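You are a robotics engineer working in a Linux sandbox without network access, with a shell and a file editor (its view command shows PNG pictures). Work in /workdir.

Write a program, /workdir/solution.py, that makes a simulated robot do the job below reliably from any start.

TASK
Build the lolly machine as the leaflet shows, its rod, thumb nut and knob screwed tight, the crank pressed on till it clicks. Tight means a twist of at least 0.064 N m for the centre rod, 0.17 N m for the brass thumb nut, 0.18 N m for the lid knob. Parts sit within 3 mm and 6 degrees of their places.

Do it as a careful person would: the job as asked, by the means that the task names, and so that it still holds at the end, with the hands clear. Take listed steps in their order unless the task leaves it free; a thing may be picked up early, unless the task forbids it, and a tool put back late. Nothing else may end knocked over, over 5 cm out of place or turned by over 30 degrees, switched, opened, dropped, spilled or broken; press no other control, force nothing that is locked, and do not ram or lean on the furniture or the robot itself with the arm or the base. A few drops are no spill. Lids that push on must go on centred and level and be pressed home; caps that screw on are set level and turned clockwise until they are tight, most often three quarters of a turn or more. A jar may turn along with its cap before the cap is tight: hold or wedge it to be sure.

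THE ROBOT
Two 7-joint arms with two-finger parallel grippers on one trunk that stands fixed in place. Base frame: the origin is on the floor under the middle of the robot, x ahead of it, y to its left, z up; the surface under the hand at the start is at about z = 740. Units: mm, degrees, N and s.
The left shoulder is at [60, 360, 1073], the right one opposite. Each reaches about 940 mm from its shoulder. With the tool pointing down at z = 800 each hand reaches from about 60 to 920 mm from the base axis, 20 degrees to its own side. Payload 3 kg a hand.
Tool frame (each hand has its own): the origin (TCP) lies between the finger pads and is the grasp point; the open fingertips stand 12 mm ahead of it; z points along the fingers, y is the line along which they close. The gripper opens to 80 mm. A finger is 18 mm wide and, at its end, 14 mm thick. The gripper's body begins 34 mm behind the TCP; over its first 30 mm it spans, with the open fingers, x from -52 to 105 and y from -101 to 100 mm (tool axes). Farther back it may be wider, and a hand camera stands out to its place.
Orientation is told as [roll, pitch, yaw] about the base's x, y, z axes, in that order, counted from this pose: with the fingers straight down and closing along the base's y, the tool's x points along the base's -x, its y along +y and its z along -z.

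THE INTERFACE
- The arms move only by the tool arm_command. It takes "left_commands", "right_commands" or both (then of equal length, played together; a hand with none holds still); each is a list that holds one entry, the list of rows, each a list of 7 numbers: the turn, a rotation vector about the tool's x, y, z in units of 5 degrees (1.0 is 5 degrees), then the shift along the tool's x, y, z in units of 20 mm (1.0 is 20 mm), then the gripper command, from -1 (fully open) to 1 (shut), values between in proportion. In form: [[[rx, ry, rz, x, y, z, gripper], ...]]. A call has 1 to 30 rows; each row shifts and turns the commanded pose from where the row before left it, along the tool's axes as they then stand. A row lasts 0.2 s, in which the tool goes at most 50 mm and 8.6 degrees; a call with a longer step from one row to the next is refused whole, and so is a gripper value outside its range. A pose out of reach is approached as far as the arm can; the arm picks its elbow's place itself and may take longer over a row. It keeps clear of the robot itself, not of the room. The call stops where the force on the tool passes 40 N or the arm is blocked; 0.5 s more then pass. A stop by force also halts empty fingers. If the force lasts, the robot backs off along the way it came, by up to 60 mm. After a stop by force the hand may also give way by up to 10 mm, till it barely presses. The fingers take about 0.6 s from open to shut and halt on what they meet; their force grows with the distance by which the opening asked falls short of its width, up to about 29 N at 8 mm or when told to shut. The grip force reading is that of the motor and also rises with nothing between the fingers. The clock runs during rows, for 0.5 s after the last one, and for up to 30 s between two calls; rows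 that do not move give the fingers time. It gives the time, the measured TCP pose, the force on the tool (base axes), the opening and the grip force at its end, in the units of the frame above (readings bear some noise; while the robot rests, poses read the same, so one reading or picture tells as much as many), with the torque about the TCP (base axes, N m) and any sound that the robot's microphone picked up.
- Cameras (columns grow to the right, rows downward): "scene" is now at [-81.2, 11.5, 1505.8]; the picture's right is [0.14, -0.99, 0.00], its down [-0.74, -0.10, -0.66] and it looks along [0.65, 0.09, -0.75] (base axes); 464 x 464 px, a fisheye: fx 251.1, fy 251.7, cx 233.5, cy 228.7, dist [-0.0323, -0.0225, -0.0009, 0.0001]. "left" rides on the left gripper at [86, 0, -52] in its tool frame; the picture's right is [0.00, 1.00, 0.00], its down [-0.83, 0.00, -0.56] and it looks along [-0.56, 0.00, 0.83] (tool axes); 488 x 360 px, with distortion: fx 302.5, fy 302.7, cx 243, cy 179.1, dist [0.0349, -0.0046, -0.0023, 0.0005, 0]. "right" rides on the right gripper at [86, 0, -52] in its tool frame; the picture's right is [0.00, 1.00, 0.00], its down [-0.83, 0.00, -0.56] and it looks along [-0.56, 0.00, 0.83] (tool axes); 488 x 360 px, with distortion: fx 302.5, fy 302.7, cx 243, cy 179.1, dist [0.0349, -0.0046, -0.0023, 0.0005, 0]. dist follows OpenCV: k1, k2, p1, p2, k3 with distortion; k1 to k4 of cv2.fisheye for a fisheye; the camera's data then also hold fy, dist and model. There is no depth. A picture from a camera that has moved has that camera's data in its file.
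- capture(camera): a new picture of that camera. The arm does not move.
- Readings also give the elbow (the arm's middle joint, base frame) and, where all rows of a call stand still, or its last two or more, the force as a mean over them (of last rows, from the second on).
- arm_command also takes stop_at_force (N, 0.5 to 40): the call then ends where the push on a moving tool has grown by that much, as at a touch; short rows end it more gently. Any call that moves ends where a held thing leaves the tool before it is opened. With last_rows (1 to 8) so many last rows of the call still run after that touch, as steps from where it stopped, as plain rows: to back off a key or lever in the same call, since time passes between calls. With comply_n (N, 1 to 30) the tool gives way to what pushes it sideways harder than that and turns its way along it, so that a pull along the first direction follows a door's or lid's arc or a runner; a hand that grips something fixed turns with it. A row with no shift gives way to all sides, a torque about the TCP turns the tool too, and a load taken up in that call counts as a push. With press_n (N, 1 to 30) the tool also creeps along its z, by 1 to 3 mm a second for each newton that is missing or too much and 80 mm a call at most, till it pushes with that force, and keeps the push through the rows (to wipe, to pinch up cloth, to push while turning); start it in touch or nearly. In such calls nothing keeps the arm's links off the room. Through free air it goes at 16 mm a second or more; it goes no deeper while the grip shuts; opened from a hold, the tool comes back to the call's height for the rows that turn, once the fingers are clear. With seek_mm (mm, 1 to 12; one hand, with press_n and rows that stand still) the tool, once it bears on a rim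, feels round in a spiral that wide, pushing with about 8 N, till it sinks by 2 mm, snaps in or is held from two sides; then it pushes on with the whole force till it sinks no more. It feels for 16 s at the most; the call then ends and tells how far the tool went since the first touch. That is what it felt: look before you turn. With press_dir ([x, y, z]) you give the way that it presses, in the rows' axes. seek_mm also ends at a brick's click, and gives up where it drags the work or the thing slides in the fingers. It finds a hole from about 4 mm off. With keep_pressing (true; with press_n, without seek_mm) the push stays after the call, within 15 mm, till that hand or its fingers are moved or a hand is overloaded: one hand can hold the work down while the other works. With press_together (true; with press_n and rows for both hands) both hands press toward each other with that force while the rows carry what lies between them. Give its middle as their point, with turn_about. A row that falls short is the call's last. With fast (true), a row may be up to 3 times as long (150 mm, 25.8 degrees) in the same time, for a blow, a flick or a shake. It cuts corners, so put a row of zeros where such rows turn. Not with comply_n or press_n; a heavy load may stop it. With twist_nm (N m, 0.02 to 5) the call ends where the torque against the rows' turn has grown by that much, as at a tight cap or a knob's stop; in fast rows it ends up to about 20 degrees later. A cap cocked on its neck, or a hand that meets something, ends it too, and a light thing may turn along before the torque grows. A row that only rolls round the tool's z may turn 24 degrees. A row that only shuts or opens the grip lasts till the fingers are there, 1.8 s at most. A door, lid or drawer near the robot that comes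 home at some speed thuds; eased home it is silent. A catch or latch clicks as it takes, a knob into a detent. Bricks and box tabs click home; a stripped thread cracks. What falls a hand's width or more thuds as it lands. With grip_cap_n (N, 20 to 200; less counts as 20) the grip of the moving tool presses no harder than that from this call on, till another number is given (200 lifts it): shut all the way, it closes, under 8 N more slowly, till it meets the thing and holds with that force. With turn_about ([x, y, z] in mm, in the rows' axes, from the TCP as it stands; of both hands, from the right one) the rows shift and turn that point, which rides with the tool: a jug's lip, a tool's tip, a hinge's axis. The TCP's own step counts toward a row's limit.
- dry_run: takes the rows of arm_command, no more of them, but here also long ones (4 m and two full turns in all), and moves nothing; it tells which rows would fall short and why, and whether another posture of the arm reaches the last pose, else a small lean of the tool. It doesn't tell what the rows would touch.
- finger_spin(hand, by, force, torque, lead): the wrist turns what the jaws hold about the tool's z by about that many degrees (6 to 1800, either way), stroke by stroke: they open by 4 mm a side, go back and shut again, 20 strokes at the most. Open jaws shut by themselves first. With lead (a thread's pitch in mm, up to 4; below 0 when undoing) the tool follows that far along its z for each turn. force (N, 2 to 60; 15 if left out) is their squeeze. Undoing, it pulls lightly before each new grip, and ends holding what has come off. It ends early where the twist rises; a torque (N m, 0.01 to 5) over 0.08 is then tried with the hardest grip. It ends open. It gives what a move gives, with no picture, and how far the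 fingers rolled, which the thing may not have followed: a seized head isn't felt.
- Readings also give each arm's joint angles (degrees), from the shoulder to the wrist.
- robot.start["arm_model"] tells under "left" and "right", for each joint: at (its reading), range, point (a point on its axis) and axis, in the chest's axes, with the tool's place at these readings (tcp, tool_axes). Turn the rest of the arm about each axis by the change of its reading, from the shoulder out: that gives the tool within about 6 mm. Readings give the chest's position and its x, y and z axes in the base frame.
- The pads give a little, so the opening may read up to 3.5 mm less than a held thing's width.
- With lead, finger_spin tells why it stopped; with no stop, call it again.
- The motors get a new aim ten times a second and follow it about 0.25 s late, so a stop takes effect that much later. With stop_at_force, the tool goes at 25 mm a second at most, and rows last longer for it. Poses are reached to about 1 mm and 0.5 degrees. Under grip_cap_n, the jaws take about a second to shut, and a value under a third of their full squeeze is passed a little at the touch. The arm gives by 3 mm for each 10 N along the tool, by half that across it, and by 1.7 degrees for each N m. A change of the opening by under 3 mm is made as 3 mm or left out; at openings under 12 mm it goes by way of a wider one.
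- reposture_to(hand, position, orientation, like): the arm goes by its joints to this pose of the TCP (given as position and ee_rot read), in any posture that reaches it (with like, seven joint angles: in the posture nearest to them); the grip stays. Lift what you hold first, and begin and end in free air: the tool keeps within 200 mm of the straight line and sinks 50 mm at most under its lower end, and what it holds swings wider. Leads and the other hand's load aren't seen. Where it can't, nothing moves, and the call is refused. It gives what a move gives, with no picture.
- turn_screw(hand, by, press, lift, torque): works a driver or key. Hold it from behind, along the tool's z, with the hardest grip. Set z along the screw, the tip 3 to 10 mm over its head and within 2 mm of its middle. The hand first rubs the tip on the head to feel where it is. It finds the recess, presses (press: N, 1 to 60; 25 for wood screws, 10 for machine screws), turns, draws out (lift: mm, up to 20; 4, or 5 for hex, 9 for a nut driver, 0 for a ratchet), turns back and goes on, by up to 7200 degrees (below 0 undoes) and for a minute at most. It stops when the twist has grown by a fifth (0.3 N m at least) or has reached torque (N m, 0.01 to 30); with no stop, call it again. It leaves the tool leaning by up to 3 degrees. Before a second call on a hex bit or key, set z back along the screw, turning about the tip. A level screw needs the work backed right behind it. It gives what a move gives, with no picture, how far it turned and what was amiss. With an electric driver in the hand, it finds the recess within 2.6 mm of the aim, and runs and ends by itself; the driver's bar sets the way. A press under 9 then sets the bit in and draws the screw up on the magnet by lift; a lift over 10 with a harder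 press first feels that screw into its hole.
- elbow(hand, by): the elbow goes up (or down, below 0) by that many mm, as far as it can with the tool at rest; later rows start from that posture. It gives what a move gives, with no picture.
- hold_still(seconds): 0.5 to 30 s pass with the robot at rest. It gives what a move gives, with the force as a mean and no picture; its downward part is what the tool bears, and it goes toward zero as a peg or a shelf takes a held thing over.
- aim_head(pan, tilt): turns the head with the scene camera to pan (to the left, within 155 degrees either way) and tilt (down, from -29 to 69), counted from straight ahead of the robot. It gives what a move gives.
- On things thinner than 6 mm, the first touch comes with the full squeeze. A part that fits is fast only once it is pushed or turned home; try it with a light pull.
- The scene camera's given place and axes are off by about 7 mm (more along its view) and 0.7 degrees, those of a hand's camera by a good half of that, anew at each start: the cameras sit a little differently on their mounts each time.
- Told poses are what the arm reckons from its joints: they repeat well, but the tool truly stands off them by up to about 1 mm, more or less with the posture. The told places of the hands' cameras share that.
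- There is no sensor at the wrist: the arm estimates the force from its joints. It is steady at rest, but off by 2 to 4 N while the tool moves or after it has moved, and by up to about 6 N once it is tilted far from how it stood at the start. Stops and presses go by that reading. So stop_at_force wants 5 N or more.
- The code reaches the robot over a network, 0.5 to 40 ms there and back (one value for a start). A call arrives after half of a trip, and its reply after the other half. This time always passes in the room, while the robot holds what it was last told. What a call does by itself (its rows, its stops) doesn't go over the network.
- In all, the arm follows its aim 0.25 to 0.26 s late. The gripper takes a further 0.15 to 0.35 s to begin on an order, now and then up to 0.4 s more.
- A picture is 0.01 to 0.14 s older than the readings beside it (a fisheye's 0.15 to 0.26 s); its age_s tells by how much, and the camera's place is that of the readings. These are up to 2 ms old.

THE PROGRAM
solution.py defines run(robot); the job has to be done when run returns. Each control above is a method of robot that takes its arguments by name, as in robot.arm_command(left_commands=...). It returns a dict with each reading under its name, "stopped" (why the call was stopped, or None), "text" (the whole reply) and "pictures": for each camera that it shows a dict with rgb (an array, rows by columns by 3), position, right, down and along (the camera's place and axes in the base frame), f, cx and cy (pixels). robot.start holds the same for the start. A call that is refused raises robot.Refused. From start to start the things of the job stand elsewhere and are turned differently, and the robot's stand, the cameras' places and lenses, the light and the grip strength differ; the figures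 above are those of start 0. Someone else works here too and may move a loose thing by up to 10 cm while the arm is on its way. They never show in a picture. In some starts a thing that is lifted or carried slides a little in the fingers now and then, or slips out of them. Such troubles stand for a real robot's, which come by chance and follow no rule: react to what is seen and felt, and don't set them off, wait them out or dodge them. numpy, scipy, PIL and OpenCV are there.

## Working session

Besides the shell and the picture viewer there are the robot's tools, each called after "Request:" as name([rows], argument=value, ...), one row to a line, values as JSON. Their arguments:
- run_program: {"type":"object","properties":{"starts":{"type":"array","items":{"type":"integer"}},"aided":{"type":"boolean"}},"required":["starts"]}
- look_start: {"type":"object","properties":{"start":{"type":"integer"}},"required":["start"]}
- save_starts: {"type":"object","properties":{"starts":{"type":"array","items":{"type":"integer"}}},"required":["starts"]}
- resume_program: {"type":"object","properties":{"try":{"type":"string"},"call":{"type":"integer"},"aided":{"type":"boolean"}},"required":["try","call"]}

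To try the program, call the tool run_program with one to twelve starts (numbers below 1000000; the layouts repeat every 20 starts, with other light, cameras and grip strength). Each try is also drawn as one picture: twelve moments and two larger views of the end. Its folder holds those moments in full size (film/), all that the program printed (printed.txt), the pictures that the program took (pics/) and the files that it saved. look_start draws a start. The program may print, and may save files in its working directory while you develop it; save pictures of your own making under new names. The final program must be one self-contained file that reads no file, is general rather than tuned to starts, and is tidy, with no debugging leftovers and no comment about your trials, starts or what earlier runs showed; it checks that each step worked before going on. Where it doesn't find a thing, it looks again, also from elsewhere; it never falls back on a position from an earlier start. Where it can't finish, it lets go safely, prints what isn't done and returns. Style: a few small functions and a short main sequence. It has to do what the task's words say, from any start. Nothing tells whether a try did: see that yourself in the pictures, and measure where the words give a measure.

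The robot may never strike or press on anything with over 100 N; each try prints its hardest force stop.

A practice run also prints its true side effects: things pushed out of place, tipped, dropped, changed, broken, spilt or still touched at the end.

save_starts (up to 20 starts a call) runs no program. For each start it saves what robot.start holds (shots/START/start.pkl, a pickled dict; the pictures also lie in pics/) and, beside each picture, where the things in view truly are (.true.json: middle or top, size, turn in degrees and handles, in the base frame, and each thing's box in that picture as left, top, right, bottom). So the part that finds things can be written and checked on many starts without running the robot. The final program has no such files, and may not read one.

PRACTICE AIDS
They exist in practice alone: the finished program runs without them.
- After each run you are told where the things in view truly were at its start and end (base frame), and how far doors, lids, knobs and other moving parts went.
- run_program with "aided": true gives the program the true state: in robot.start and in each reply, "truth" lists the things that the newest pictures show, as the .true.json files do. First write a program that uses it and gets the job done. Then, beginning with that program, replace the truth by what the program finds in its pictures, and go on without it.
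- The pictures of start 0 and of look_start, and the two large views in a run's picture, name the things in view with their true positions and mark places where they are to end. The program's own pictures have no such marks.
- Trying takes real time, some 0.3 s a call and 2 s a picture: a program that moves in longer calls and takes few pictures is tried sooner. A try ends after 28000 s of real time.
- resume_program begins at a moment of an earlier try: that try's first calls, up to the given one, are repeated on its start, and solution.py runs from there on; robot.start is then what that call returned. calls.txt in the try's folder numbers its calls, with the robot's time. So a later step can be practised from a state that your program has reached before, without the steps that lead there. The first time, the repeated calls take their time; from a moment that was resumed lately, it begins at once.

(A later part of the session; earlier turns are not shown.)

Request:
run_program(starts=[263,264,265,266,267,268,269,270,272,273,274,275], aided=true)

```text
start 263: the program ran to its end; ended at 1891 s after 1099 calls; force stops 0; side effects: none; picture: runs/054_start263/film.png
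truly, at the start (base frame, mm): lolly machine body middle [754.0, -83.0, 798.0], turned 53.0 degrees; catch dish middle [326.0, 78.0, 749.0], turned -36.0 degrees; chute plate middle [491.0, 415.0, 752.0], turned -93.0 degrees; coin mechanism middle [369.0, 252.0, 771.0], turned -88.0 degrees; feed bowl middle [585.0, 419.0, 757.0], turned 178.0 degrees; portion rotor middle [524.0, 301.0, 750.0], turned 138.0 degrees; rotor guard middle [524.0, 149.0, 749.0], turned -86.0 degrees; globe seat middle [598.0, -164.0, 748.0], turned -82.0 degrees; clear globe middle [534.0, -350.0, 790.0], turned -178.0 degrees; globe top plate middle [693.0, -324.0, 749.0], turned -88.0 degrees; domed lid middle [391.0, -97.0, 756.0], turned -2.0 degrees; crank handle middle [590.0, 135.0, 748.0], turned -105.0 degrees; centre rod middle [380.0, 168.0, 838.0], turned -88.0 degrees; brass thumb nut middle [560.0, 10.0, 747.0], turned 148.0 degrees; lid knob middle [601.0, 74.0, 751.0], turned -29.0 degrees; lolly machine leaflet middle [785.0, 345.0, 873.0], turned -97.0 degrees
truly, at the end (base frame, mm): feed bowl middle [699.0, -77.0, 861.0], turned -97.0 degrees; portion rotor middle [699.0, -77.0, 859.0], turned -140.0 degrees; rotor guard middle [700.0, -77.0, 877.0], turned 29.0 degrees; globe seat middle [699.0, -77.0, 881.0], turned -74.0 degrees; clear globe middle [700.0, -76.0, 932.0], turned -29.0 degrees; domed lid middle [700.0, -76.0, 996.0], turned 167.0 degrees; centre rod middle [700.0, -77.0, 937.0], turned 46.0 degrees; lid knob middle [700.0, -77.0, 1023.0], turned -3.0 degrees

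start 264: the program ran to its end; ended at 1523 s after 792 calls; force stops 0; side effects: none; picture: runs/054_start264/film.png
truly, at the start (base frame, mm): lolly machine body middle [701.0, -252.0, 798.0], turned -101.0 degrees; catch dish middle [706.0, -11.0, 749.0], turned 85.0 degrees; chute plate middle [578.0, 168.0, 752.0], turned -159.0 degrees; coin mechanism middle [461.0, 114.0, 771.0], turned -90.0 degrees; feed bowl middle [689.0, 105.0, 757.0], turned 52.0 degrees; portion rotor middle [695.0, -96.0, 750.0], turned -165.0 degrees; rotor guard middle [814.0, 124.0, 749.0], turned 86.0 degrees; globe seat middle [446.0, -280.0, 748.0], turned -50.0 degrees; clear globe middle [584.0, -509.0, 790.0], turned -80.0 degrees; globe top plate middle [498.0, -143.0, 749.0], turned 154.0 degrees; domed lid middle [818.0, -403.0, 756.0], turned -84.0 degrees; crank handle middle [575.0, -70.0, 748.0], turned 54.0 degrees; centre rod middle [469.0, 29.0, 838.0], turned -90.0 degrees; brass thumb nut middle [483.0, -509.0, 747.0], turned -171.0 degrees; lid knob middle [591.0, -344.0, 751.0], turned 6.0 degrees; timber parts holder middle [469.0, 124.0, 757.0], turned -90.0 degrees
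truly, at the end (base frame, mm): lolly machine body middle [601.0, -229.0, 798.0], turned -122.0 degrees; feed bowl middle [624.0, -243.0, 861.0], turned -117.0 degrees; portion rotor middle [624.0, -243.0, 859.0], turned 161.0 degrees; rotor guard middle [623.0, -243.0, 877.0], turned 53.0 degrees; globe seat middle [623.0, -243.0, 881.0], turned -53.0 degrees; clear globe middle [623.0, -243.0, 932.0], turned 82.0 degrees; domed lid middle [623.0, -243.0, 996.0], turned -26.0 degrees; centre rod middle [624.0, -243.0, 937.0], turned -119.0 degrees; brass thumb nut middle [624.0, -243.0, 1000.0], turned 178.0 degrees; lid knob middle [624.0, -243.0, 1023.0], turned -144.0 degrees

start 265: the program ran to its end; ended at 1844 s after 1096 calls; force stops 0; side effects: none; picture: runs/054_start265/film.png
truly, at the start (base frame, mm): lolly machine body middle [599.0, -26.0, 798.0], turned -43.0 degrees; catch dish middle [549.0, -174.0, 749.0], turned -84.0 degrees; chute plate middle [443.0, 9.0, 752.0], turned 88.0 degrees; coin mechanism middle [418.0, 185.0, 771.0], turned -97.0 degrees; feed bowl middle [587.0, 370.0, 757.0], turned 168.0 degrees; portion rotor middle [742.0, 255.0, 750.0], turned -21.0 degrees; rotor guard middle [555.0, 207.0, 749.0], turned -109.0 degrees; globe seat middle [415.0, -95.0, 748.0], turned -53.0 degrees; clear globe middle [554.0, -363.0, 790.0], turned 8.0 degrees; globe top plate middle [465.0, -213.0, 749.0], turned 136.0 degrees; domed lid middle [763.0, -192.0, 756.0], turned -47.0 degrees; crank handle middle [639.0, 129.0, 748.0], turned -147.0 degrees; centre rod middle [416.0, 99.0, 838.0], turned -97.0 degrees; brass thumb nut middle [622.0, -207.0, 747.0], turned -12.0 degrees; lid knob middle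 [676.0, -229.0, 751.0], turned 36.0 degrees; timber parts holder middle [428.0, 194.0, 757.0], turned -97.0 degrees
truly, at the end (base frame, mm): lolly machine body middle [636.0, -45.0, 798.0], turned -44.0 degrees; catch dish middle [595.0, -87.0, 757.0], turned 107.0 degrees; chute plate middle [612.0, -69.0, 780.0], turned -44.0 degrees; coin mechanism middle [611.0, -71.0, 817.0], turned -44.0 degrees; feed bowl middle [654.0, -26.0, 861.0], turned -44.0 degrees; portion rotor middle [655.0, -26.0, 859.0], turned 45.0 degrees; rotor guard middle [654.0, -26.0, 877.0], turned 54.0 degrees; globe seat middle [655.0, -26.0, 881.0], turned 12.0 degrees; clear globe middle [655.0, -27.0, 932.0], turned 140.0 degrees; globe top plate middle [655.0, -26.0, 984.0], turned 150.0 degrees; domed lid middle [655.0, -26.0, 996.0], turned -107.0 degrees; crank handle middle [601.0, -81.0, 811.0], turned -44.0 degrees; centre rod middle [655.0, -25.0, 937.0], turned 4.0 degrees; brass thumb nut middle [655.0, -25.0, 1000.0], turned -82.0 degrees; lid knob middle [655.0, -25.0, 1023.0], turned 123.0 degrees

start 266: the program ran to its end; ended at 2077 s after 1190 calls; force stops 0; side effects: none; picture: runs/054_start266/film.png
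truly, at the start (base frame, mm): lolly machine body middle [661.0, -79.0, 798.0], turned -99.0 degrees; catch dish middle [389.0, -102.0, 749.0], turned 44.0 degrees; chute plate middle [322.0, -3.0, 752.0], turned 23.0 degrees; coin mechanism middle [357.0, 221.0, 771.0], turned -86.0 degrees; feed bowl middle [483.0, 158.0, 757.0], turned -63.0 degrees; portion rotor middle [602.0, 157.0, 750.0], turned -152.0 degrees; rotor guard middle [472.0, -18.0, 749.0], turned 29.0 degrees; globe seat middle [500.0, -124.0, 748.0], turned -180.0 degrees; clear globe middle [538.0, -422.0, 790.0], turned 121.0 degrees; globe top plate middle [508.0, -235.0, 749.0], turned -171.0 degrees; domed lid middle [613.0, -223.0, 756.0], turned -2.0 degrees; crank handle middle [377.0, 56.0, 748.0], turned -180.0 degrees; centre rod middle [371.0, 136.0, 838.0], turned -86.0 degrees; lid knob middle [306.0, -293.0, 751.0], turned 174.0 degrees; timber parts holder middle [365.0, 231.0, 757.0], turned -86.0 degrees; lolly machine leaflet middle [826.0, 314.0, 873.0], turned -78.0 degrees
truly, at the end (base frame, mm): lolly machine body middle [611.0, -71.0, 798.0], turned -150.0 degrees; feed bowl middle [625.0, -95.0, 861.0], turned -94.0 degrees; portion rotor middle [625.0, -94.0, 859.0], turned -32.0 degrees; rotor guard middle [625.0, -95.0, 877.0], turned 29.0 degrees; globe seat middle [625.0, -94.0, 881.0], turned -161.0 degrees; clear globe middle [625.0, -95.0, 932.0], turned 109.0 degrees; domed lid middle [625.0, -95.0, 996.0], turned -31.0 degrees; centre rod middle [625.0, -95.0, 937.0], turned 105.0 degrees; lid knob middle [625.0, -95.0, 1023.0], turned -102.0 degrees

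start 267: the program ran to its end; ended at 1517 s after 895 calls; force stops 0; side effects: none; picture: runs/054_start267/film.png
truly, at the start (base frame, mm): lolly machine body middle [506.0, -50.0, 798.0], turned -102.0 degrees; catch dish middle [302.0, 265.0, 749.0], turned -53.0 degrees; chute plate middle [343.0, 47.0, 752.0], turned 37.0 degrees; coin mechanism middle [399.0, 230.0, 771.0], turned -99.0 degrees; feed bowl middle [321.0, -50.0, 757.0], turned -129.0 degrees; portion rotor middle [550.0, -234.0, 750.0], turned -1.0 degrees; rotor guard middle [503.0, 179.0, 749.0], turned -91.0 degrees; globe seat middle [396.0, -206.0, 748.0], turned 26.0 degrees; clear globe middle [586.0, -435.0, 790.0], turned -48.0 degrees; globe top plate middle [427.0, -308.0, 749.0], turned 153.0 degrees; domed lid middle [278.0, -168.0, 756.0], turned -7.0 degrees; crank handle middle [574.0, 108.0, 748.0], turned 89.0 degrees; centre rod middle [394.0, 145.0, 838.0], turned -99.0 degrees; brass thumb nut middle [475.0, 78.0, 747.0], turned -16.0 degrees; timber parts holder middle [409.0, 239.0, 757.0], turned -99.0 degrees
truly, at the end (base frame, mm): lolly machine body middle [532.0, -84.0, 798.0], turned -30.0 degrees; feed bowl middle [546.0, -61.0, 861.0], turned -100.0 degrees; portion rotor middle [545.0, -60.0, 859.0], turned 120.0 degrees; rotor guard middle [545.0, -61.0, 877.0], turned 125.0 degrees; globe seat middle [545.0, -62.0, 881.0], turned 12.0 degrees; clear globe middle [546.0, -62.0, 932.0], turned 14.0 degrees; domed lid middle [546.0, -61.0, 996.0], turned -141.0 degrees; centre rod middle [545.0, -60.0, 937.0], turned -135.0 degrees; lid knob middle [545.0, -60.0, 1023.0], turned 143.0 degrees

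start 268: the program ran to its end; ended at 1440 s after 821 calls; force stops 0; side effects: none; picture: runs/054_start268/film.png
truly, at the start (base frame, mm): lolly machine body middle [519.0, 20.0, 798.0], turned 60.0 degrees; catch dish middle [681.0, 11.0, 749.0], turned 19.0 degrees; chute plate middle [524.0, 426.0, 752.0], turned 125.0 degrees; coin mechanism middle [492.0, 238.0, 771.0], turned -91.0 degrees; feed bowl middle [611.0, 382.0, 757.0], turned -34.0 degrees; portion rotor middle [706.0, 338.0, 750.0], turned -85.0 degrees; rotor guard middle [699.0, 176.0, 749.0], turned 142.0 degrees; globe seat middle [815.0, -227.0, 748.0], turned -173.0 degrees; clear globe middle [604.0, -370.0, 790.0], turned 108.0 degrees; globe top plate middle [615.0, -158.0, 749.0], turned 131.0 degrees; domed lid middle [788.0, -121.0, 756.0], turned 48.0 degrees; crank handle middle [729.0, 96.0, 748.0], turned -49.0 degrees; centre rod middle [498.0, 153.0, 838.0], turned -91.0 degrees; brass thumb nut middle [602.0, 147.0, 747.0], turned -65.0 degrees; timber parts holder middle [501.0, 248.0, 757.0], turned -91.0 degrees
truly, at the end (base frame, mm): lolly machine body middle [543.0, -10.0, 798.0], turned -8.0 degrees; catch dish middle [534.0, -68.0, 757.0], turned -33.0 degrees; chute plate middle [538.0, -44.0, 780.0], turned -8.0 degrees; coin mechanism middle [538.0, -45.0, 817.0], turned -8.0 degrees; feed bowl middle [547.0, 17.0, 861.0], turned 91.0 degrees; portion rotor middle [547.0, 16.0, 859.0], turned 52.0 degrees; rotor guard middle [547.0, 16.0, 877.0], turned -63.0 degrees; globe seat middle [546.0, 16.0, 881.0], turned 87.0 degrees; clear globe middle [546.0, 17.0, 932.0], turned 175.0 degrees; domed lid middle [547.0, 17.0,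 996.0], turned 68.0 degrees; crank handle middle [535.0, -60.0, 811.0], turned -8.0 degrees; centre rod middle [547.0, 17.0, 937.0], turned -112.0 degrees; lid knob middle [547.0, 17.0, 1023.0], turned -17.0 degrees

start 269: the program ran to its end; ended at 1424 s after 812 calls; force stops 0; side effects: none; picture: runs/054_start269/film.png
truly, at the start (base frame, mm): lolly machine body middle [572.0, -66.0, 798.0], turned -170.0 degrees; catch dish middle [338.0, 343.0, 749.0], turned -113.0 degrees; chute plate middle [465.0, 126.0, 752.0], turned 94.0 degrees; coin mechanism middle [406.0, 293.0, 771.0], turned -92.0 degrees; feed bowl middle [671.0, 369.0, 757.0], turned 134.0 degrees; portion rotor middle [662.0, 223.0, 750.0], turned -48.0 degrees; rotor guard middle [543.0, 403.0, 749.0], turned -176.0 degrees; globe seat middle [666.0, -277.0, 748.0], turned 48.0 degrees; clear globe middle [490.0, -427.0, 790.0], turned 123.0 degrees; globe top plate middle [564.0, -229.0, 749.0], turned -70.0 degrees; domed lid middle [646.0, 101.0, 756.0], turned 3.0 degrees; crank handle middle [415.0, 41.0, 748.0], turned 137.0 degrees; centre rod middle [412.0, 207.0, 838.0], turned -92.0 degrees; lid knob middle [573.0, 129.0, 751.0], turned 11.0 degrees; timber parts holder middle [415.0, 302.0, 757.0], turned -92.0 degrees
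truly, at the end (base frame, mm): lolly machine body middle [578.0, -70.0, 798.0], turned -169.0 degrees; catch dish middle [567.0, -12.0, 757.0], turned -11.0 degrees; chute plate middle [571.0, -37.0, 780.0], turned -169.0 degrees; coin mechanism middle [570.0, -35.0, 817.0], turned -169.0 degrees; feed bowl middle [583.0, -97.0, 861.0], turned -155.0 degrees; portion rotor middle [583.0, -97.0, 859.0], turned 68.0 degrees; rotor guard middle [583.0, -97.0, 877.0], turned 74.0 degrees; globe seat middle [584.0, -97.0, 881.0], turned 40.0 degrees; clear globe middle [584.0, -97.0, 932.0], turned -105.0 degrees; globe top plate middle [583.0, -97.0, 984.0], turned 46.0 degrees; crank handle middle [568.0, -21.0, 811.0], turned -169.0 degrees; centre rod middle [583.0, -97.0, 937.0], turned 56.0 degrees; brass thumb nut middle [583.0, -97.0, 1000.0], turned -145.0 degrees

start 270: the program ran to its end; ended at 1654 s after 997 calls; force stops 0; side effects: none; picture: runs/054_start270/film.png
truly, at the start (base frame, mm): lolly machine body middle [811.0, 85.0, 798.0], turned 84.0 degrees; catch dish middle [444.0, 173.0, 749.0], turned -175.0 degrees; chute plate middle [638.0, 326.0, 752.0], turned -82.0 degrees; coin mechanism middle [409.0, 381.0, 771.0], turned -103.0 degrees; feed bowl middle [556.0, 163.0, 757.0], turned -90.0 degrees; portion rotor middle [448.0, 19.0, 750.0], turned 118.0 degrees; rotor guard middle [626.0, 54.0, 749.0], turned -148.0 degrees; globe seat middle [834.0, -76.0, 748.0], turned 23.0 degrees; clear globe middle [684.0, -270.0, 790.0], turned 107.0 degrees; globe top plate middle [411.0, -76.0, 749.0], turned 95.0 degrees; domed lid middle [672.0, -103.0, 756.0], turned 150.0 degrees; crank handle middle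 [655.0, 393.0, 748.0], turned -62.0 degrees; centre rod middle [398.0, 296.0, 838.0], turned -103.0 degrees; brass thumb nut middle [556.0, -52.0, 747.0], turned 97.0 degrees; lid knob middle [494.0, -192.0, 751.0], turned 130.0 degrees; timber parts holder middle [420.0, 389.0, 757.0], turned -103.0 degrees
truly, at the end (base frame, mm): lolly machine body middle [674.0, 187.0, 798.0], turned -152.0 degrees; catch dish middle [646.0, 239.0, 757.0], turned 9.0 degrees; chute plate middle [657.0, 217.0, 780.0], turned -152.0 degrees; coin mechanism middle [656.0, 218.0, 817.0], turned -152.0 degrees; feed bowl middle [687.0, 163.0, 861.0], turned -114.0 degrees; portion rotor middle [687.0, 163.0, 859.0], turned 162.0 degrees; rotor guard middle [687.0, 163.0, 877.0], turned -104.0 degrees; globe seat middle [688.0, 163.0, 881.0], turned 35.0 degrees; clear globe middle [687.0, 164.0, 932.0], turned -179.0 degrees; domed lid middle [687.0, 163.0, 996.0], turned 180.0 degrees; crank handle middle [649.0, 231.0, 811.0], turned -152.0 degrees; centre rod middle [687.0, 163.0, 937.0], turned 73.0 degrees; lid knob middle [686.0, 163.0, 1023.0], turned 147.0 degrees; timber parts holder middle [420.0, 389.0, 757.0], turned -103.0 degrees

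start 272: the program ran to its end; ended at 1768 s after 1074 calls; force stops 0; side effects: none; picture: runs/054_start272/film.png
truly, at the start (base frame, mm): lolly machine body middle [583.0, 88.0, 798.0], turned -96.0 degrees; catch dish middle [573.0, 252.0, 749.0], turned 5.0 degrees; chute plate middle [436.0, 75.0, 752.0], turned -126.0 degrees; coin mechanism middle [373.0, 276.0, 771.0], turned -90.0 degrees; feed bowl middle [655.0, 264.0, 757.0], turned -23.0 degrees; portion rotor middle [658.0, -47.0, 750.0], turned 62.0 degrees; rotor guard middle [618.0, 397.0, 749.0], turned -72.0 degrees; globe seat middle [597.0, -344.0, 748.0], turned -151.0 degrees; clear globe middle [499.0, -153.0, 790.0], turned 166.0 degrees; globe top plate middle [812.0, -188.0, 749.0], turned -63.0 degrees; domed lid middle [785.0, -33.0, 756.0], turned 110.0 degrees; crank handle middle [658.0, 187.0, 748.0], turned -3.0 degrees; centre rod middle [380.0, 191.0, 838.0], turned -90.0 degrees; lid knob middle [478.0, -19.0, 751.0], turned 59.0 degrees; timber parts holder middle [381.0, 286.0, 757.0], turned -90.0 degrees
truly, at the end (base frame, mm): lolly machine body middle [596.0, 99.0, 798.0], turned -150.0 degrees; catch dish middle [566.0, 151.0, 757.0], turned -26.0 degrees; chute plate middle [579.0, 129.0, 780.0], turned -150.0 degrees; coin mechanism middle [578.0, 130.0, 817.0], turned -150.0 degrees; feed bowl middle [611.0, 76.0, 861.0], turned 142.0 degrees; portion rotor middle [611.0, 76.0, 859.0], turned -113.0 degrees; rotor guard middle [611.0, 76.0, 877.0], turned 82.0 degrees; globe seat middle [611.0, 77.0, 881.0], turned 57.0 degrees; clear globe middle [611.0, 77.0, 932.0], turned -164.0 degrees; domed lid middle [611.0, 76.0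, 996.0], turned 96.0 degrees; crank handle middle [571.0, 143.0, 811.0], turned -150.0 degrees; centre rod middle [610.0, 76.0, 937.0], turned 62.0 degrees; lid knob middle [610.0, 76.0, 1023.0], turned -136.0 degrees

start 273: the program ran to its end; ended at 1416 s after 809 calls; force stops 0; side effects: none; picture: runs/054_start273/film.png
truly, at the start (base frame, mm): lolly machine body middle [547.0, 132.0, 798.0], turned -2.0 degrees; catch dish middle [423.0, -106.0, 749.0], turned 97.0 degrees; chute plate middle [386.0, 418.0, 752.0], turned 96.0 degrees; coin mechanism middle [402.0, 232.0, 771.0], turned -80.0 degrees; feed bowl middle [557.0, 410.0, 757.0], turned 148.0 degrees; portion rotor middle [691.0, 154.0, 750.0], turned -88.0 degrees; rotor guard middle [663.0, 434.0, 749.0], turned 179.0 degrees; globe seat middle [382.0, 36.0, 748.0], turned -148.0 degrees; clear globe middle [670.0, -297.0, 790.0], turned -75.0 degrees; globe top plate middle [571.0, -127.0, 749.0], turned -151.0 degrees; domed lid middle [712.0, 4.0, 756.0], turned -106.0 degrees; crank handle middle [655.0, 291.0, 748.0], turned -13.0 degrees; centre rod middle [425.0, 150.0, 838.0], turned -80.0 degrees; brass thumb nut middle [576.0, -47.0, 747.0], turned 74.0 degrees; lid knob middle [675.0, -107.0, 751.0], turned 176.0 degrees; timber parts holder middle [409.0, 243.0, 757.0], turned -80.0 degrees
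truly, at the end (base frame, mm): lolly machine body middle [551.0, 173.0, 798.0], turned 162.0 degrees; catch dish middle [570.0, 229.0, 757.0], turned 124.0 degrees; chute plate middle [562.0, 205.0, 780.0], turned 162.0 degrees; coin mechanism middle [563.0, 207.0, 817.0], turned 162.0 degrees; feed bowl middle [542.0, 147.0, 861.0], turned 52.0 degrees; portion rotor middle [542.0, 147.0, 859.0], turned 164.0 degrees; rotor guard middle [543.0, 147.0, 877.0], turned -5.0 degrees; globe seat middle [542.0, 148.0, 881.0], turned -44.0 degrees; clear globe middle [541.0, 148.0, 932.0], turned -7.0 degrees; domed lid middle [543.0, 148.0, 996.0], turned 176.0 degrees; crank handle middle [567.0, 221.0, 811.0], turned 162.0 degrees; centre rod middle [543.0, 147.0, 937.0], turned -63.0 degrees; lid knob middle [543.0, 147.0, 1023.0], turned -3.0 degrees

start 274: the program ran to its end; ended at 1456 s after 808 calls; force stops 0; side effects: none; picture: runs/054_start274/film.png
truly, at the start (base frame, mm): lolly machine body middle [515.0, -107.0, 798.0], turned 117.0 degrees; catch dish middle [578.0, 174.0, 749.0], turned 173.0 degrees; chute plate middle [568.0, 95.0, 752.0], turned -52.0 degrees; coin mechanism middle [393.0, 186.0, 771.0], turned -101.0 degrees; feed bowl middle [682.0, 269.0, 757.0], turned 153.0 degrees; portion rotor middle [700.0, 3.0, 750.0], turned -26.0 degrees; rotor guard middle [510.0, 309.0, 749.0], turned -130.0 degrees; globe seat middle [357.0, -435.0, 748.0], turned 49.0 degrees; clear globe middle [658.0, -480.0, 790.0], turned -166.0 degrees; globe top plate middle [477.0, -397.0, 749.0], turned 128.0 degrees; domed lid middle [626.0, -298.0, 756.0], turned 77.0 degrees; centre rod middle [385.0, 101.0, 838.0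], turned -101.0 degrees; brass thumb nut middle [681.0, -67.0, 747.0], turned -37.0 degrees; lid knob middle [367.0, -69.0, 751.0], turned -105.0 degrees; timber parts holder middle [403.0, 194.0, 757.0], turned -101.0 degrees; lolly machine leaflet middle [907.0, 124.0, 873.0], turned -88.0 degrees
truly, at the end (base frame, mm): lolly machine body middle [544.0, -77.0, 798.0], turned -46.0 degrees; feed bowl middle [564.0, -58.0, 861.0], turned 104.0 degrees; portion rotor middle [564.0, -58.0, 859.0], turned 107.0 degrees; rotor guard middle [564.0, -58.0, 877.0], turned 93.0 degrees; globe seat middle [565.0, -58.0, 881.0], turned 171.0 degrees; clear globe middle [564.0, -59.0, 932.0], turned -121.0 degrees; domed lid middle [563.0, -58.0, 996.0], turned 106.0 degrees; centre rod middle [563.0, -58.0, 937.0], turned -120.0 degrees; lid knob middle [563.0, -58.0, 1023.0], turned 98.0 degrees

start 275: the program ran to its end; ended at 1418 s after 821 calls; force stops 0; side effects: none; picture: runs/054_start275/film.png
truly, at the start (base frame, mm): lolly machine body middle [511.0, -135.0, 798.0], turned -86.0 degrees; catch dish middle [674.0, -48.0, 749.0], turned 155.0 degrees; chute plate middle [614.0, 80.0, 752.0], turned 12.0 degrees; coin mechanism middle [420.0, 197.0, 771.0], turned -104.0 degrees; feed bowl middle [705.0, 187.0, 757.0], turned 54.0 degrees; portion rotor middle [754.0, -158.0, 750.0], turned 61.0 degrees; rotor guard middle [553.0, 187.0, 749.0], turned -123.0 degrees; globe seat middle [384.0, 20.0, 748.0], turned -30.0 degrees; clear globe middle [498.0, -477.0, 790.0], turned 99.0 degrees; globe top plate middle [327.0, -444.0, 749.0], turned 149.0 degrees; domed lid middle [544.0, -350.0, 756.0], turned -30.0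 degrees; crank handle middle [585.0, 19.0, 748.0], turned 50.0 degrees; centre rod middle [407.0, 113.0, 838.0], turned -104.0 degrees; lid knob middle [543.0, -255.0, 751.0], turned 34.0 degrees; timber parts holder middle [431.0, 205.0, 757.0], turned -104.0 degrees; lolly machine leaflet middle [905.0, 133.0, 873.0], turned -105.0 degrees
truly, at the end (base frame, mm): lolly machine body middle [517.0, -134.0, 798.0], turned -86.0 degrees; catch dish middle [457.0, -139.0, 757.0], turned 152.0 degrees; coin mechanism middle [481.0, -137.0, 817.0], turned -86.0 degrees; feed bowl middle [543.0, -131.0, 861.0], turned -3.0 degrees; portion rotor middle [543.0, -132.0, 859.0], turned -115.0 degrees; rotor guard middle [543.0, -132.0, 877.0], turned 46.0 degrees; globe seat middle [542.0, -131.0, 881.0], turned -56.0 degrees; clear globe middle [543.0, -131.0, 932.0], turned 73.0 degrees; globe top plate middle [543.0, -131.0, 984.0], turned 131.0 degrees; domed lid middle [543.0, -131.0, 996.0], turned -42.0 degrees; crank handle middle [466.0, -138.0, 811.0], turned -86.0 degrees; centre rod middle [543.0, -132.0, 937.0], turned -145.0 degrees; brass thumb nut middle [543.0, -132.0, 1000.0], turned -14.0 degrees
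```

```bash
cd /workdir && ./ev 054 'cocked' 130 | grep -v "not ready"
```

```text
== 054_start263
352 TROUBLE the rod slipped out of the fingers [380.07 166.95 791.35]
353 NOW rod [381, 169, 838] -87 0
517 TROUBLE the rotor slipped out of the fingers [598.2 203.31 778.64]
518 NOW rotor [568, 247, 750] 132 0
656 TROUBLE the seat slipped out of the fingers [ 596.57 -165.09 760.22]
657 NOW seat [593, -161, 748] -88 0
780 TROUBLE the plate slipped out of the fingers [ 696.96 -297.93 778.1 ]
781 NOW plate [695, -309, 749] -71 0
1098 DONE
== 054_start264
72 TROUBLE the body is not where it was
73 NOW body [642, -220, 798] -102 0
791 DONE
== 054_start265
176 TROUBLE the dish does not go in
177 NOW dish [591, -90, 763] 108 1
530 TROUBLE the rotor slipped out of the fingers [727.04 158.21 899.48]
531 NOW rotor [727, 167, 750] -46 0
646 TROUBLE the seat slipped out of the fingers [579.27 -59. 970.08]
647 NOW seat [456, -51, 778] 165 132
1095 DONE
== 054_start266
611 TROUBLE the globe slipped out of the fingers [ 538.01 -422.48 761.25]
612 NOW globe [538, -423, 790] 122 0
651 TROUBLE the globe slipped out of the fingers [ 576.78 -373.72 780.13]
652 NOW globe [607, -402, 790] 114 67
676 TROUBLE the globe lies so that no hand can take it
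677 NOW globe [638, -398, 789] 89 103
844 TROUBLE the nut slipped out of the fingers [504.25 -23.49 960.69]
845 NOW nut [431, 134, 762] -180 156
886 TROUBLE the nut slipped out of the fingers [498.89 80.78 820.5 ]
887 NOW nut [473, 77, 751] 160 90
972 TROUBLE the nut slipped out of the fingers [614.99 24.96 957.42]
973 NOW nut [526, 92, 756] 106 64
1189 DONE
== 054_start267
74 TROUBLE the body is not where it was
75 NOW body [468, -13, 798] -101 0
894 DONE
== 054_start268
86 TROUBLE the body slipped out of the fingers [548.15 7.3 764.71]
87 NOW body [543, -15, 798] -8 0
820 DONE
== 054_start269
359 TROUBLE the bowl slipped out of the fingers [664.53 310.13 791.18]
360 NOW bowl [667, 331, 757] 105 0
519 TROUBLE the seat is not where it was
520 NOW seat [723, -359, 748] 48 0
811 DONE
== 054_start270
119 TROUBLE the dish slipped out of the fingers [472.67 163.19 787.37]
120 NOW dish [453, 154, 749] -162 0
426 TROUBLE the bowl slipped out of the fingers [596.24 160.51 900.03]
427 NOW bowl [499, 189, 757] -95 0
500 TROUBLE the rotor is not where it was
501 NOW rotor [536, 67, 750] 118 0
996 DONE
== 054_start272
256 TROUBLE the crank is not where it was
257 NOW crank [720, 151, 748] -10 104
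1073 DONE
== 054_start273
808 DONE
== 054_start274
807 DONE
== 054_start275
708 TROUBLE the lid slipped out of the fingers [ 546.28 -342.2 776.7 ]
709 NOW lid [544, -351, 756] -32 0
820 DONE
```

```bash
cd /workdir && ./lr 054_start265 75 235 170 200 | grep -v TOUCH | head -48; for d in runs/05[0-4]*; do awk -v d=$(basename $d) '/ fed /{c[$4]++} END{for(k in c) if (c[k]>7) printf "%s %s %d; ", d, k, c[k]}' $d/log.txt; done
```

```text
[77 107s] TRUTH body [  0.22 -26.    58.  ] yaw 0.16 tilt 0 [  0. 117.] @ 77
[78 108s] plan dish  left 18.73 19.64 0
[85 122s] measure dish d006 [ 0.12 -1.08  0.01  0.    0.    0.  ] 0.55 0.56
[89 126s] measure dish d007 [ 0.14 -0.    0.06  0.    0.    0.  ] 0.49 0.39
[95 132s] gripped dish  40.0 42 [0.9 0.7 0. ]
[97 133s] load dish d008 [-0.17 -0.41  0.86 -0.14  0.62  0.09] 0.25 0.55 40.0 
[102 142s] load dish d009 [ 1.1  -0.18  1.2   2.99  0.02 -0.25] 0.2 0.31 39.7 
[106 146s] fed dish  [ 0.29 -0.23 20.5 ] [-0.7  1.   0. ] 0
[109 148s] load dish d011 [-0.82  0.06  0.81  4.12 -2.08  0.09] 0.33 0.57 39.7 
[118 157s] fed dish  [-0.58 -0.28  7.23] [-0.9  2.2  1.3] 0
[121 159s] load dish d013 [-0.    0.03 -0.03 -0.01 -0.03  0.  ] 0.61 0.61 39.4 
[125 163s] fed dish  [-0.84  0.58  6.81] [-1.2  2.3  0.8] 0
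[130 168s] fed dish  [-1.04 -0.9   6.91] [-0.9  1.4 -0.8] 1
[133 171s] fed dish  [1.03 0.56 7.21] [-2.4  1.2  0.5] 2
[139 176s] fed dish  [-1.95 -0.12  6.51] [-1.7  2.1  0.1] 3
[145 181s] fed dish  [ 0.93 -2.2   7.31] [-0.8  2.  -0.1] 4
[150 186s] fed dish  [0.55 2.19 7.21] [-0.6  1.7  1.1] 5
[153 187s] load dish d015 [-0.    0.06  0.04  0.13 -0.    0.  ] 0.63 0.63 39.4 
[157 194s] load dish d018 [ 0.   -0.01 -0.    0.01 -0.01  0.  ] 0.45 0.45 39.4 
[157 194s] load dish d019 [ 0.   -0.01 -0.    0.01 -0.01  0.  ] 0.45 0.45 39.4 
[164 200s] fed dish  [-1.96 -2.13  6.74] [-1.6  1.4  0.5] 6
[170 206s] fed dish  [2.52 0.01 7.54] [-0.9  1.6  0.7] 7
[176 211s] fed dish  [-1.74  1.88  6.94] [-2.2  1.4  1.2] 8
[176 211s] TROUBLE the dish does not go in  [0. 0. 0.]
[177 211s] NOW dish [591.0, -90.0, 763.0] 108.0 1 @ 177
[183 225s] load dish d020 [-0.   -0.01  0.24  0.08 -0.18 -0.  ] 0.63 0.7 39.4 
[185 228s] set down dish  [ 0.51 -0.33  2.85 -0.26  0.18 -0.01] [-0.2  1.   0.3]
[196 249s] search dish d022 1.41
[211 274s] closer dish d023 0.5 0.62 [0. 0. 1.] [ 548.35 -174.52  748.72]
[211 274s] plan dish  left 18.16 19.9 0
[218 296s] measure dish d026 [0.35 0.24 0.01 0.   0.   0.  ] 0.52 0.53
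[222 300s] measure dish d027 [ 0.04 -0.07  0.01  0.    0.    0.  ] 0.48 0.38
[228 307s] gripped dish  40.0 42 [0.8 1.5 0.7]
[230 307s] load dish d028 [ 0.37  0.11  0.11  0.12 -0.08  0.01] 0.38 0.57 40.0 
[235 317s] load dish d029 [-0.01  0.04  0.35  0.24 -0.67  0.01] 0.56 0.61 40.0 
050_start200 crank 9; 050_start206 nut 9; 050_start208 crank 8; 050_start212 plate 9; 050_start215 knob 11; 050_start217 knob 8; 051_start203 globe 24; 051_start205 crank 157; 051_start207 bowl 11; 051_start211 knob 10; 051_start229 knob 8; 052_start241 nut 13; 052_start241 plate 9; 052_start241 knob 8; 052_start244 knob 8; 052_start248 knob 8; 052_start249 knob 8; 053_start253 knob 9; 053_start254 globe 9; 053_start255 nut 12; 053_start256 seat 16; 053_start258 bowl 11; 053_start259 plate 10; 054_start263 knob 17; 054_start265 dish 13; 054_start265 globe 8; 054_start267 nut 12; 054_start270 knob 8; 054_start272 seat 28; 
```

```bash
cd /workdir && grep -E " seat " runs/054_start272/log.txt | cut -c1-130 | head -60
```

```text
[45 43s] found seat  1.62
[563 954s] plan seat  right 58.23 53.03 0
[570 964s] measure seat d091 [-0.27  0.22  0.04  0.    0.   -0.  ] 0.83 0.83
[574 968s] measure seat d092 [ 0.12  0.03  0.02  0.    0.   -0.  ] 0.83 0.79
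[579 973s] gripped seat  2.4 3 [ 2.2  0.3 -0.9]
[581 974s] load seat d093 [-0.04  0.48  0.02  0.94  0.03  0.37] 0.57 0.83 2.4 
[585 984s] fed seat  [ -0.48  -0.4  185.53] [-0.6 -1.  -0.7] 0
[588 986s] load seat d094 [ 0.02 -0.25  1.52  0.34 -0.24 -0.41] 0.67 0.83 2.4 
[598 1000s] fed seat  [-1.07 -0.43  4.64] [-0.4 -0.6 -1.2] 0
[601 1001s] load seat d096 [ 0.02 -0.26  2.66  0.42 -0.3  -0.41] 0.59 0.57 2.4 
[608 1007s] fed seat  [-0.29 -0.3   4.13] [-0.4 -0.9 -0.8] 0
[614 1012s] fed seat  [-0.11  0.61  4.61] [0.1 0.6 0.4] 1
[620 1018s] fed seat  [-0.5  -1.03  4.31] [-0.8  0.2 -1.5] 2
[626 1023s] fed seat  [0.84 0.52 4.61] [ 0.2  0.8 -1. ] 3
[630 1027s] fed seat  [-1.12 -0.6   4.61] [ 0.2 -0.6 -0.4] 4
[633 1030s] fed seat  [ 0.7  -0.94  4.37] [-0.5 -0.7 -0.4] 5
[636 1031s] load seat d098 [-0.02 -0.29  0.37  0.03  0.09  0.47] 0.61 0.6 2.4 
[640 1038s] load seat d101 [-0.25  0.21 -1.22  0.78 -2.05  0.55] 0.45 0.51 2.4 
[640 1038s] load seat d102 [-0.25  0.21 -1.22  0.78 -2.05  0.55] 0.45 0.51 2.4 
[649 1046s] fed seat  [0.04 1.15 3.55] [ 0.3 -0.2  0.8] 6
[655 1051s] fed seat  [-1.19 -0.73  4.03] [-1.3 -1.6 -0.4] 7
[661 1056s] fed seat  [0.81 0.07 3.73] [ 0.6 -0.5 -0.7] 8
[667 1062s] fed seat  [-1.27  0.61  3.62] [-0.9 -0.8 -0.5] 9
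[673 1067s] fed seat  [ 0.46 -2.36  3.67] [ 0.1  0.  -0.3] 10
[679 1072s] fed seat  [1.03 0.49 3.95] [-0.7 -0.2 -1. ] 11
[682 1074s] load seat d103 [ 0.02 -0.03  0.4   0.16 -0.18 -0.5 ] 0.63 0.62 2.4 
[686 1076s] load seat d106 [-0.04  0.01 -0.35  0.35 -0.79  0.24] 0.49 0.5 2.4 
[686 1076s] load seat d107 [-0.04  0.01 -0.35  0.35 -0.79  0.24] 0.49 0.5 2.4 
[693 1082s] fed seat  [-2.06 -0.53  6.43] [-1.5 -0.4 -0.8] 12
[699 1088s] fed seat  [ 1.26 -0.43  3.62] [-0.3  0.2  0.2] 13
[703 1091s] fed seat  [-0.6   1.13  3.75] [-0.2 -0.2  0. ] 14
[709 1097s] fed seat  [-0.64 -1.98  3.89] [-0.8 -0.7 -0.4] 15
[715 1102s] fed seat  [1.79 0.7  4.42] [ 0.5 -0.3  1.2] 16
[721 1107s] fed seat  [-2.44  0.7   6.45] [-0.2  0.  -0.3] 17
[724 1108s] load seat d108 [ 0.03  0.01  0.02  0.15 -0.21 -0.66] 0.66 0.66 2.4 
[728 1111s] load seat d111 [-0.07 -0.16 -0.51  0.71 -0.29 -0.1 ] 0.52 0.53 2.4 
[728 1111s] load seat d112 [-0.07 -0.16 -0.51  0.71 -0.29 -0.1 ] 0.52 0.53 2.4 
[737 1119s] fed seat  [ 0.32 -1.97  3.25] [-0.6  0.2 -0.8] 18
[743 1124s] fed seat  [0.69 0.47 3.63] [-0.8  0.5 -0.1] 19
[749 1129s] fed seat  [-1.7  -0.84  3.38] [-0.3 -0.2 -1.7] 20
[755 1134s] fed seat  [ 1.17 -0.74  3.62] [ 1.1 -1.6 -0.6] 21
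[761 1139s] fed seat  [-1.62  1.84  4.88] [-1.5 -0.5 -1. ] 22
[767 1144s] fed seat  [-0.46 -2.61  6.88] [-0.5 -2.   0.1] 23
[770 1146s] load seat d113 [ 0.02 -0.03 -0.17  0.1  -0.2  -0.42] 0.53 0.55 2.4 
[774 1148s] load seat d116 [-0.31 -0.01 -0.38  1.09 -2.94  0.41] 0.46 0.48 2.4 
[774 1148s] load seat d117 [-0.31 -0.01 -0.38  1.09 -2.94  0.41] 0.46 0.48 2.4 
[783 1157s] fed seat  [1.71 1.82 3.41] [0.2 0.7 0.5] 24
[789 1162s] fed seat  [-2.12 -0.14  2.6 ] [-0.1 -1.3 -0.5] 25
[797 1176s] inspect seat d119 [-1.43 -0.34 -0.22  0.12 -0.1  -0.  ] 0.87
[797 1176s] TRUTH seat [ -1.29  -0.5  141.  ] yaw -151.92 tilt 0 [133. 149.] @ 797
```

```bash
cd /workdir && grep -E "fed globe|inspect globe" runs/051_start203/log.txt | cut -c1-100 | awk 'NR%2==0' | head -14;  grep -E "fed seat|inspect seat|load seat" runs/053_start256/log.txt | cut -c1-110 | head -24; grep -E " knob " runs/054_start263/log.txt | cut -c1-110 | head -34
```

```text
[597 887s] fed globe  [ 0.07 -0.25  6.69] [-1.5  0.1  1.8] 0
[615 901s] fed globe  [0.03 0.26 6.65] [-0.4 -0.3  2.1] 1
[626 911s] fed globe  [-0.9   1.43  6.57] [-1.7 -0.4  2.4] 3
[636 920s] fed globe  [ 0.62 -0.06  6.17] [-1.   0.1  2.5] 5
[658 940s] fed globe  [ 0.61 -0.96  7.09] [-1.2  0.1  3.3] 7
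[670 950s] fed globe  [-1.49 -0.64  7.29] [-1.1  0.   1.8] 9
[679 958s] fed globe  [0.18 1.93 6.89] [-0.4  0.2  2.8] 11
[701 975s] fed globe  [2.32 0.68 6.44] [-1.5  0.6  1.3] 13
[709 982s] fed globe  [ 1.79 -1.72  7.62] [-0.9  0.1  2.4] 15
[721 993s] fed globe  [-2.52 -1.58  7.34] [-0.8 -0.5  2.4] 17
[741 1008s] fed globe  [-1.62  1.07  7.35] [-1.1  0.   1.6] 19
[753 1020s] fed globe  [1.1  1.62 0.76] [-1.5 -0.1  2.1] 21
[483 753s] load seat d075 [-0.13 -0.19 -0.   -0.19  0.06  0.79] 0.49 0.68 2.2 
[486 759s] fed seat  [  0.2   -0.13 185.14] [-1.9 -0.8  0. ] 0
[489 761s] load seat d076 [-0.02 -0.03  3.    0.5   0.16  0.48] 0.64 0.79 2.2 
[496 773s] fed seat  [-0.53  0.59  3.03] [-0.7 -1.2  0.2] 0
[499 774s] load seat d078 [ 0.01 -0.27  1.61  0.29 -0.26 -0.25] 0.63 0.64 2.2 
[508 782s] fed seat  [0.22 0.13 4.47] [-1.2 -0.7  1. ] 0
[514 787s] fed seat  [-0.74  0.51  4.75] [-1.1 -1.3  0.4] 1
[520 793s] fed seat  [ 0.55 -0.33  4.62] [ 0.  -1.2  0.8] 2
[525 797s] fed seat  [0.16 1.14 4.58] [-1.4 -1.9  0. ] 3
[531 803s] fed seat  [-0.12 -1.03  4.47] [-0.6 -0.3  1. ] 4
[537 808s] fed seat  [1.24 0.16 4.67] [-0.2 -0.6  0.8] 5
[540 809s] load seat d080 [ 0.   -0.08  0.03  0.17 -0.19 -0.04] 0.62 0.63 2.2 
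[544 815s] load seat d083 [-0.22 -0.08 -0.37  0.54 -1.87  0.28] 0.54 0.55 2.2 
[544 815s] load seat d084 [-0.22 -0.08 -0.37  0.54 -1.87  0.28] 0.54 0.55 2.2 
[553 824s] fed seat  [-0.32  0.9   4.42] [-0.7 -1.7 -0.3] 6
[559 829s] fed seat  [ 0.19 -1.5   4.37] [-1.1 -1.1  0.3] 7
[565 834s] fed seat  [0.57 1.44 4.45] [-1.  -1.1  0.4] 8
[568 837s] fed seat  [-1.11 -0.2   3.61] [-1.3 -0.5  1.7] 9
[572 841s] fed seat  [ 0.96 -0.93  3.78] [-1.4 -0.7  1.2] 10
[577 846s] fed seat  [0.26 2.54 4.19] [-0.7 -0.4  2.2] 11
[580 847s] load seat d085 [ 0.02 -0.35  1.07  0.22 -0.25 -0.47] 0.64 0.62 2.2 
[584 852s] load seat d088 [-0.27  0.07 -4.74  3.92  0.26  0.03] 0.51 0.7 2.2 
[584 852s] load seat d089 [-0.27  0.07 -4.74  3.92  0.26  0.03] 0.51 0.7 2.2 
[593 860s] fed seat  [-0.39 -1.86  4.35] [-0.5 -0.2 -0.2] 12
[44 43s] found knob  1.23
[942 1644s] plan knob  right 26.47 31.52 0
[947 1650s] measure knob d154 [ 0.21  0.44 -0.02  0.    0.    0.  ] 0.68 0.69
[951 1654s] measure knob d155 [ 0.   -0.06 -0.07  0.    0.    0.  ] 0.65 0.59
[957 1660s] gripped knob  26.9 28 [ 0.2 -0.5 -0.1]
[959 1661s] load knob d156 [-0.13 -0.37 -0.02 -0.05  0.03  0.01] 0.44 0.55 26.9 
[962 1666s] fed knob  [-0.57  0.54 42.78] [ 0.  -0.6  0.8] 0
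[965 1668s] load knob d157 [0.   0.04 0.05 0.04 0.02 0.  ] 0.42 0.55 26.9 
[972 1676s] fed knob  [ 0.53  0.95 15.63] [ 1.3 -1.1  1.9] 0
[975 1678s] load knob d159 [ 0.    0.   -0.01  0.03  0.01  0.  ] 0.44 0.59 26.9 
[984 1686s] fed knob  [-0.19 -0.63 17.02] [ 0.8 -0.6  0.1] 0
[990 1692s] fed knob  [ 0.31  0.88 15.62] [-0.5 -0.3  2.6] 1
[996 1697s] fed knob  [-0.76 -0.75 17.12] [0.7 0.7 1.8] 2
[1000 1701s] fed knob  [ 1.13  0.62 16.02] [1.7 0.4 1.4] 3
[1003 1704s] fed knob  [-0.73  1.09 16.32] [-1.2 -1.1  0.9] 4
[1008 1709s] fed knob  [ 0.08 -1.16 17.12] [ 0.4 -0.3  0.9] 5
[1011 1710s] load knob d161 [0.   0.01 0.01 0.04 0.02 0.  ] 0.42 0.61 26.5 
[1015 1718s] load knob d164 [-1.26 -0.13  0.52  0.88 -0.5  -0.16] 0.39 0.45 26.5 
[1015 1718s] load knob d165 [-1.26 -0.13  0.52  0.88 -0.5  -0.16] 0.39 0.45 26.5 
[1021 1724s] fed knob  [ 0.43  2.28 16.17] [ 0.2  0.  -0.1] 6
[1026 1729s] fed knob  [-1.74  0.59 17.67] [ 0.1 -1.4  1.8] 7
[1032 1734s] fed knob  [ 1.69 -0.98 17.67] [ 2.4 -2.2  1.6] 8
[1038 1739s] fed knob  [-0.24  1.32 16.87] [0.1 0.6 1.6] 9
[1044 1745s] fed knob  [-1.3  -1.45 17.57] [0.3 0.4 1.6] 10
[1050 1750s] fed knob  [ 1.61  0.66 17.56] [ 0.1 -0.9  1.4] 11
[1053 1752s] load knob d166 [-0.    0.02 -0.01 -0.01  0.03  0.  ] 0.41 0.54 26.5 
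[1057 1755s] load knob d169 [ 0.02 -0.02 -0.02  0.24 -0.15 -0.14] 0.47 0.47 26.5 
[1057 1755s] load knob d170 [ 0.02 -0.02 -0.02  0.24 -0.15 -0.14] 0.47 0.47 26.5 
[1064 1762s] fed knob  [-1.23  1.13 17.44] [-1.5  1.3  2.1] 12
[1070 1767s] fed knob  [ 0.9  -2.24 17.53] [-1.3 -0.9  1.6] 13
[1073 1772s] fed knob  [0.42 2.92 4.64] [-0.2 -0.3  2.8] 14
[1076 1818s] spun knob  [ -0.5    0.4    3.94   0.05  -0.92 -47.3 ] 72.1
[1082 1858s] spun knob  [  0.     0.7    3.04   0.18  -0.14 -24.8 ] 49.6
[1088 1874s] spun knob  [  0.2    0.4    3.24   0.07  -0.12 -27.5 ] 52.2
```

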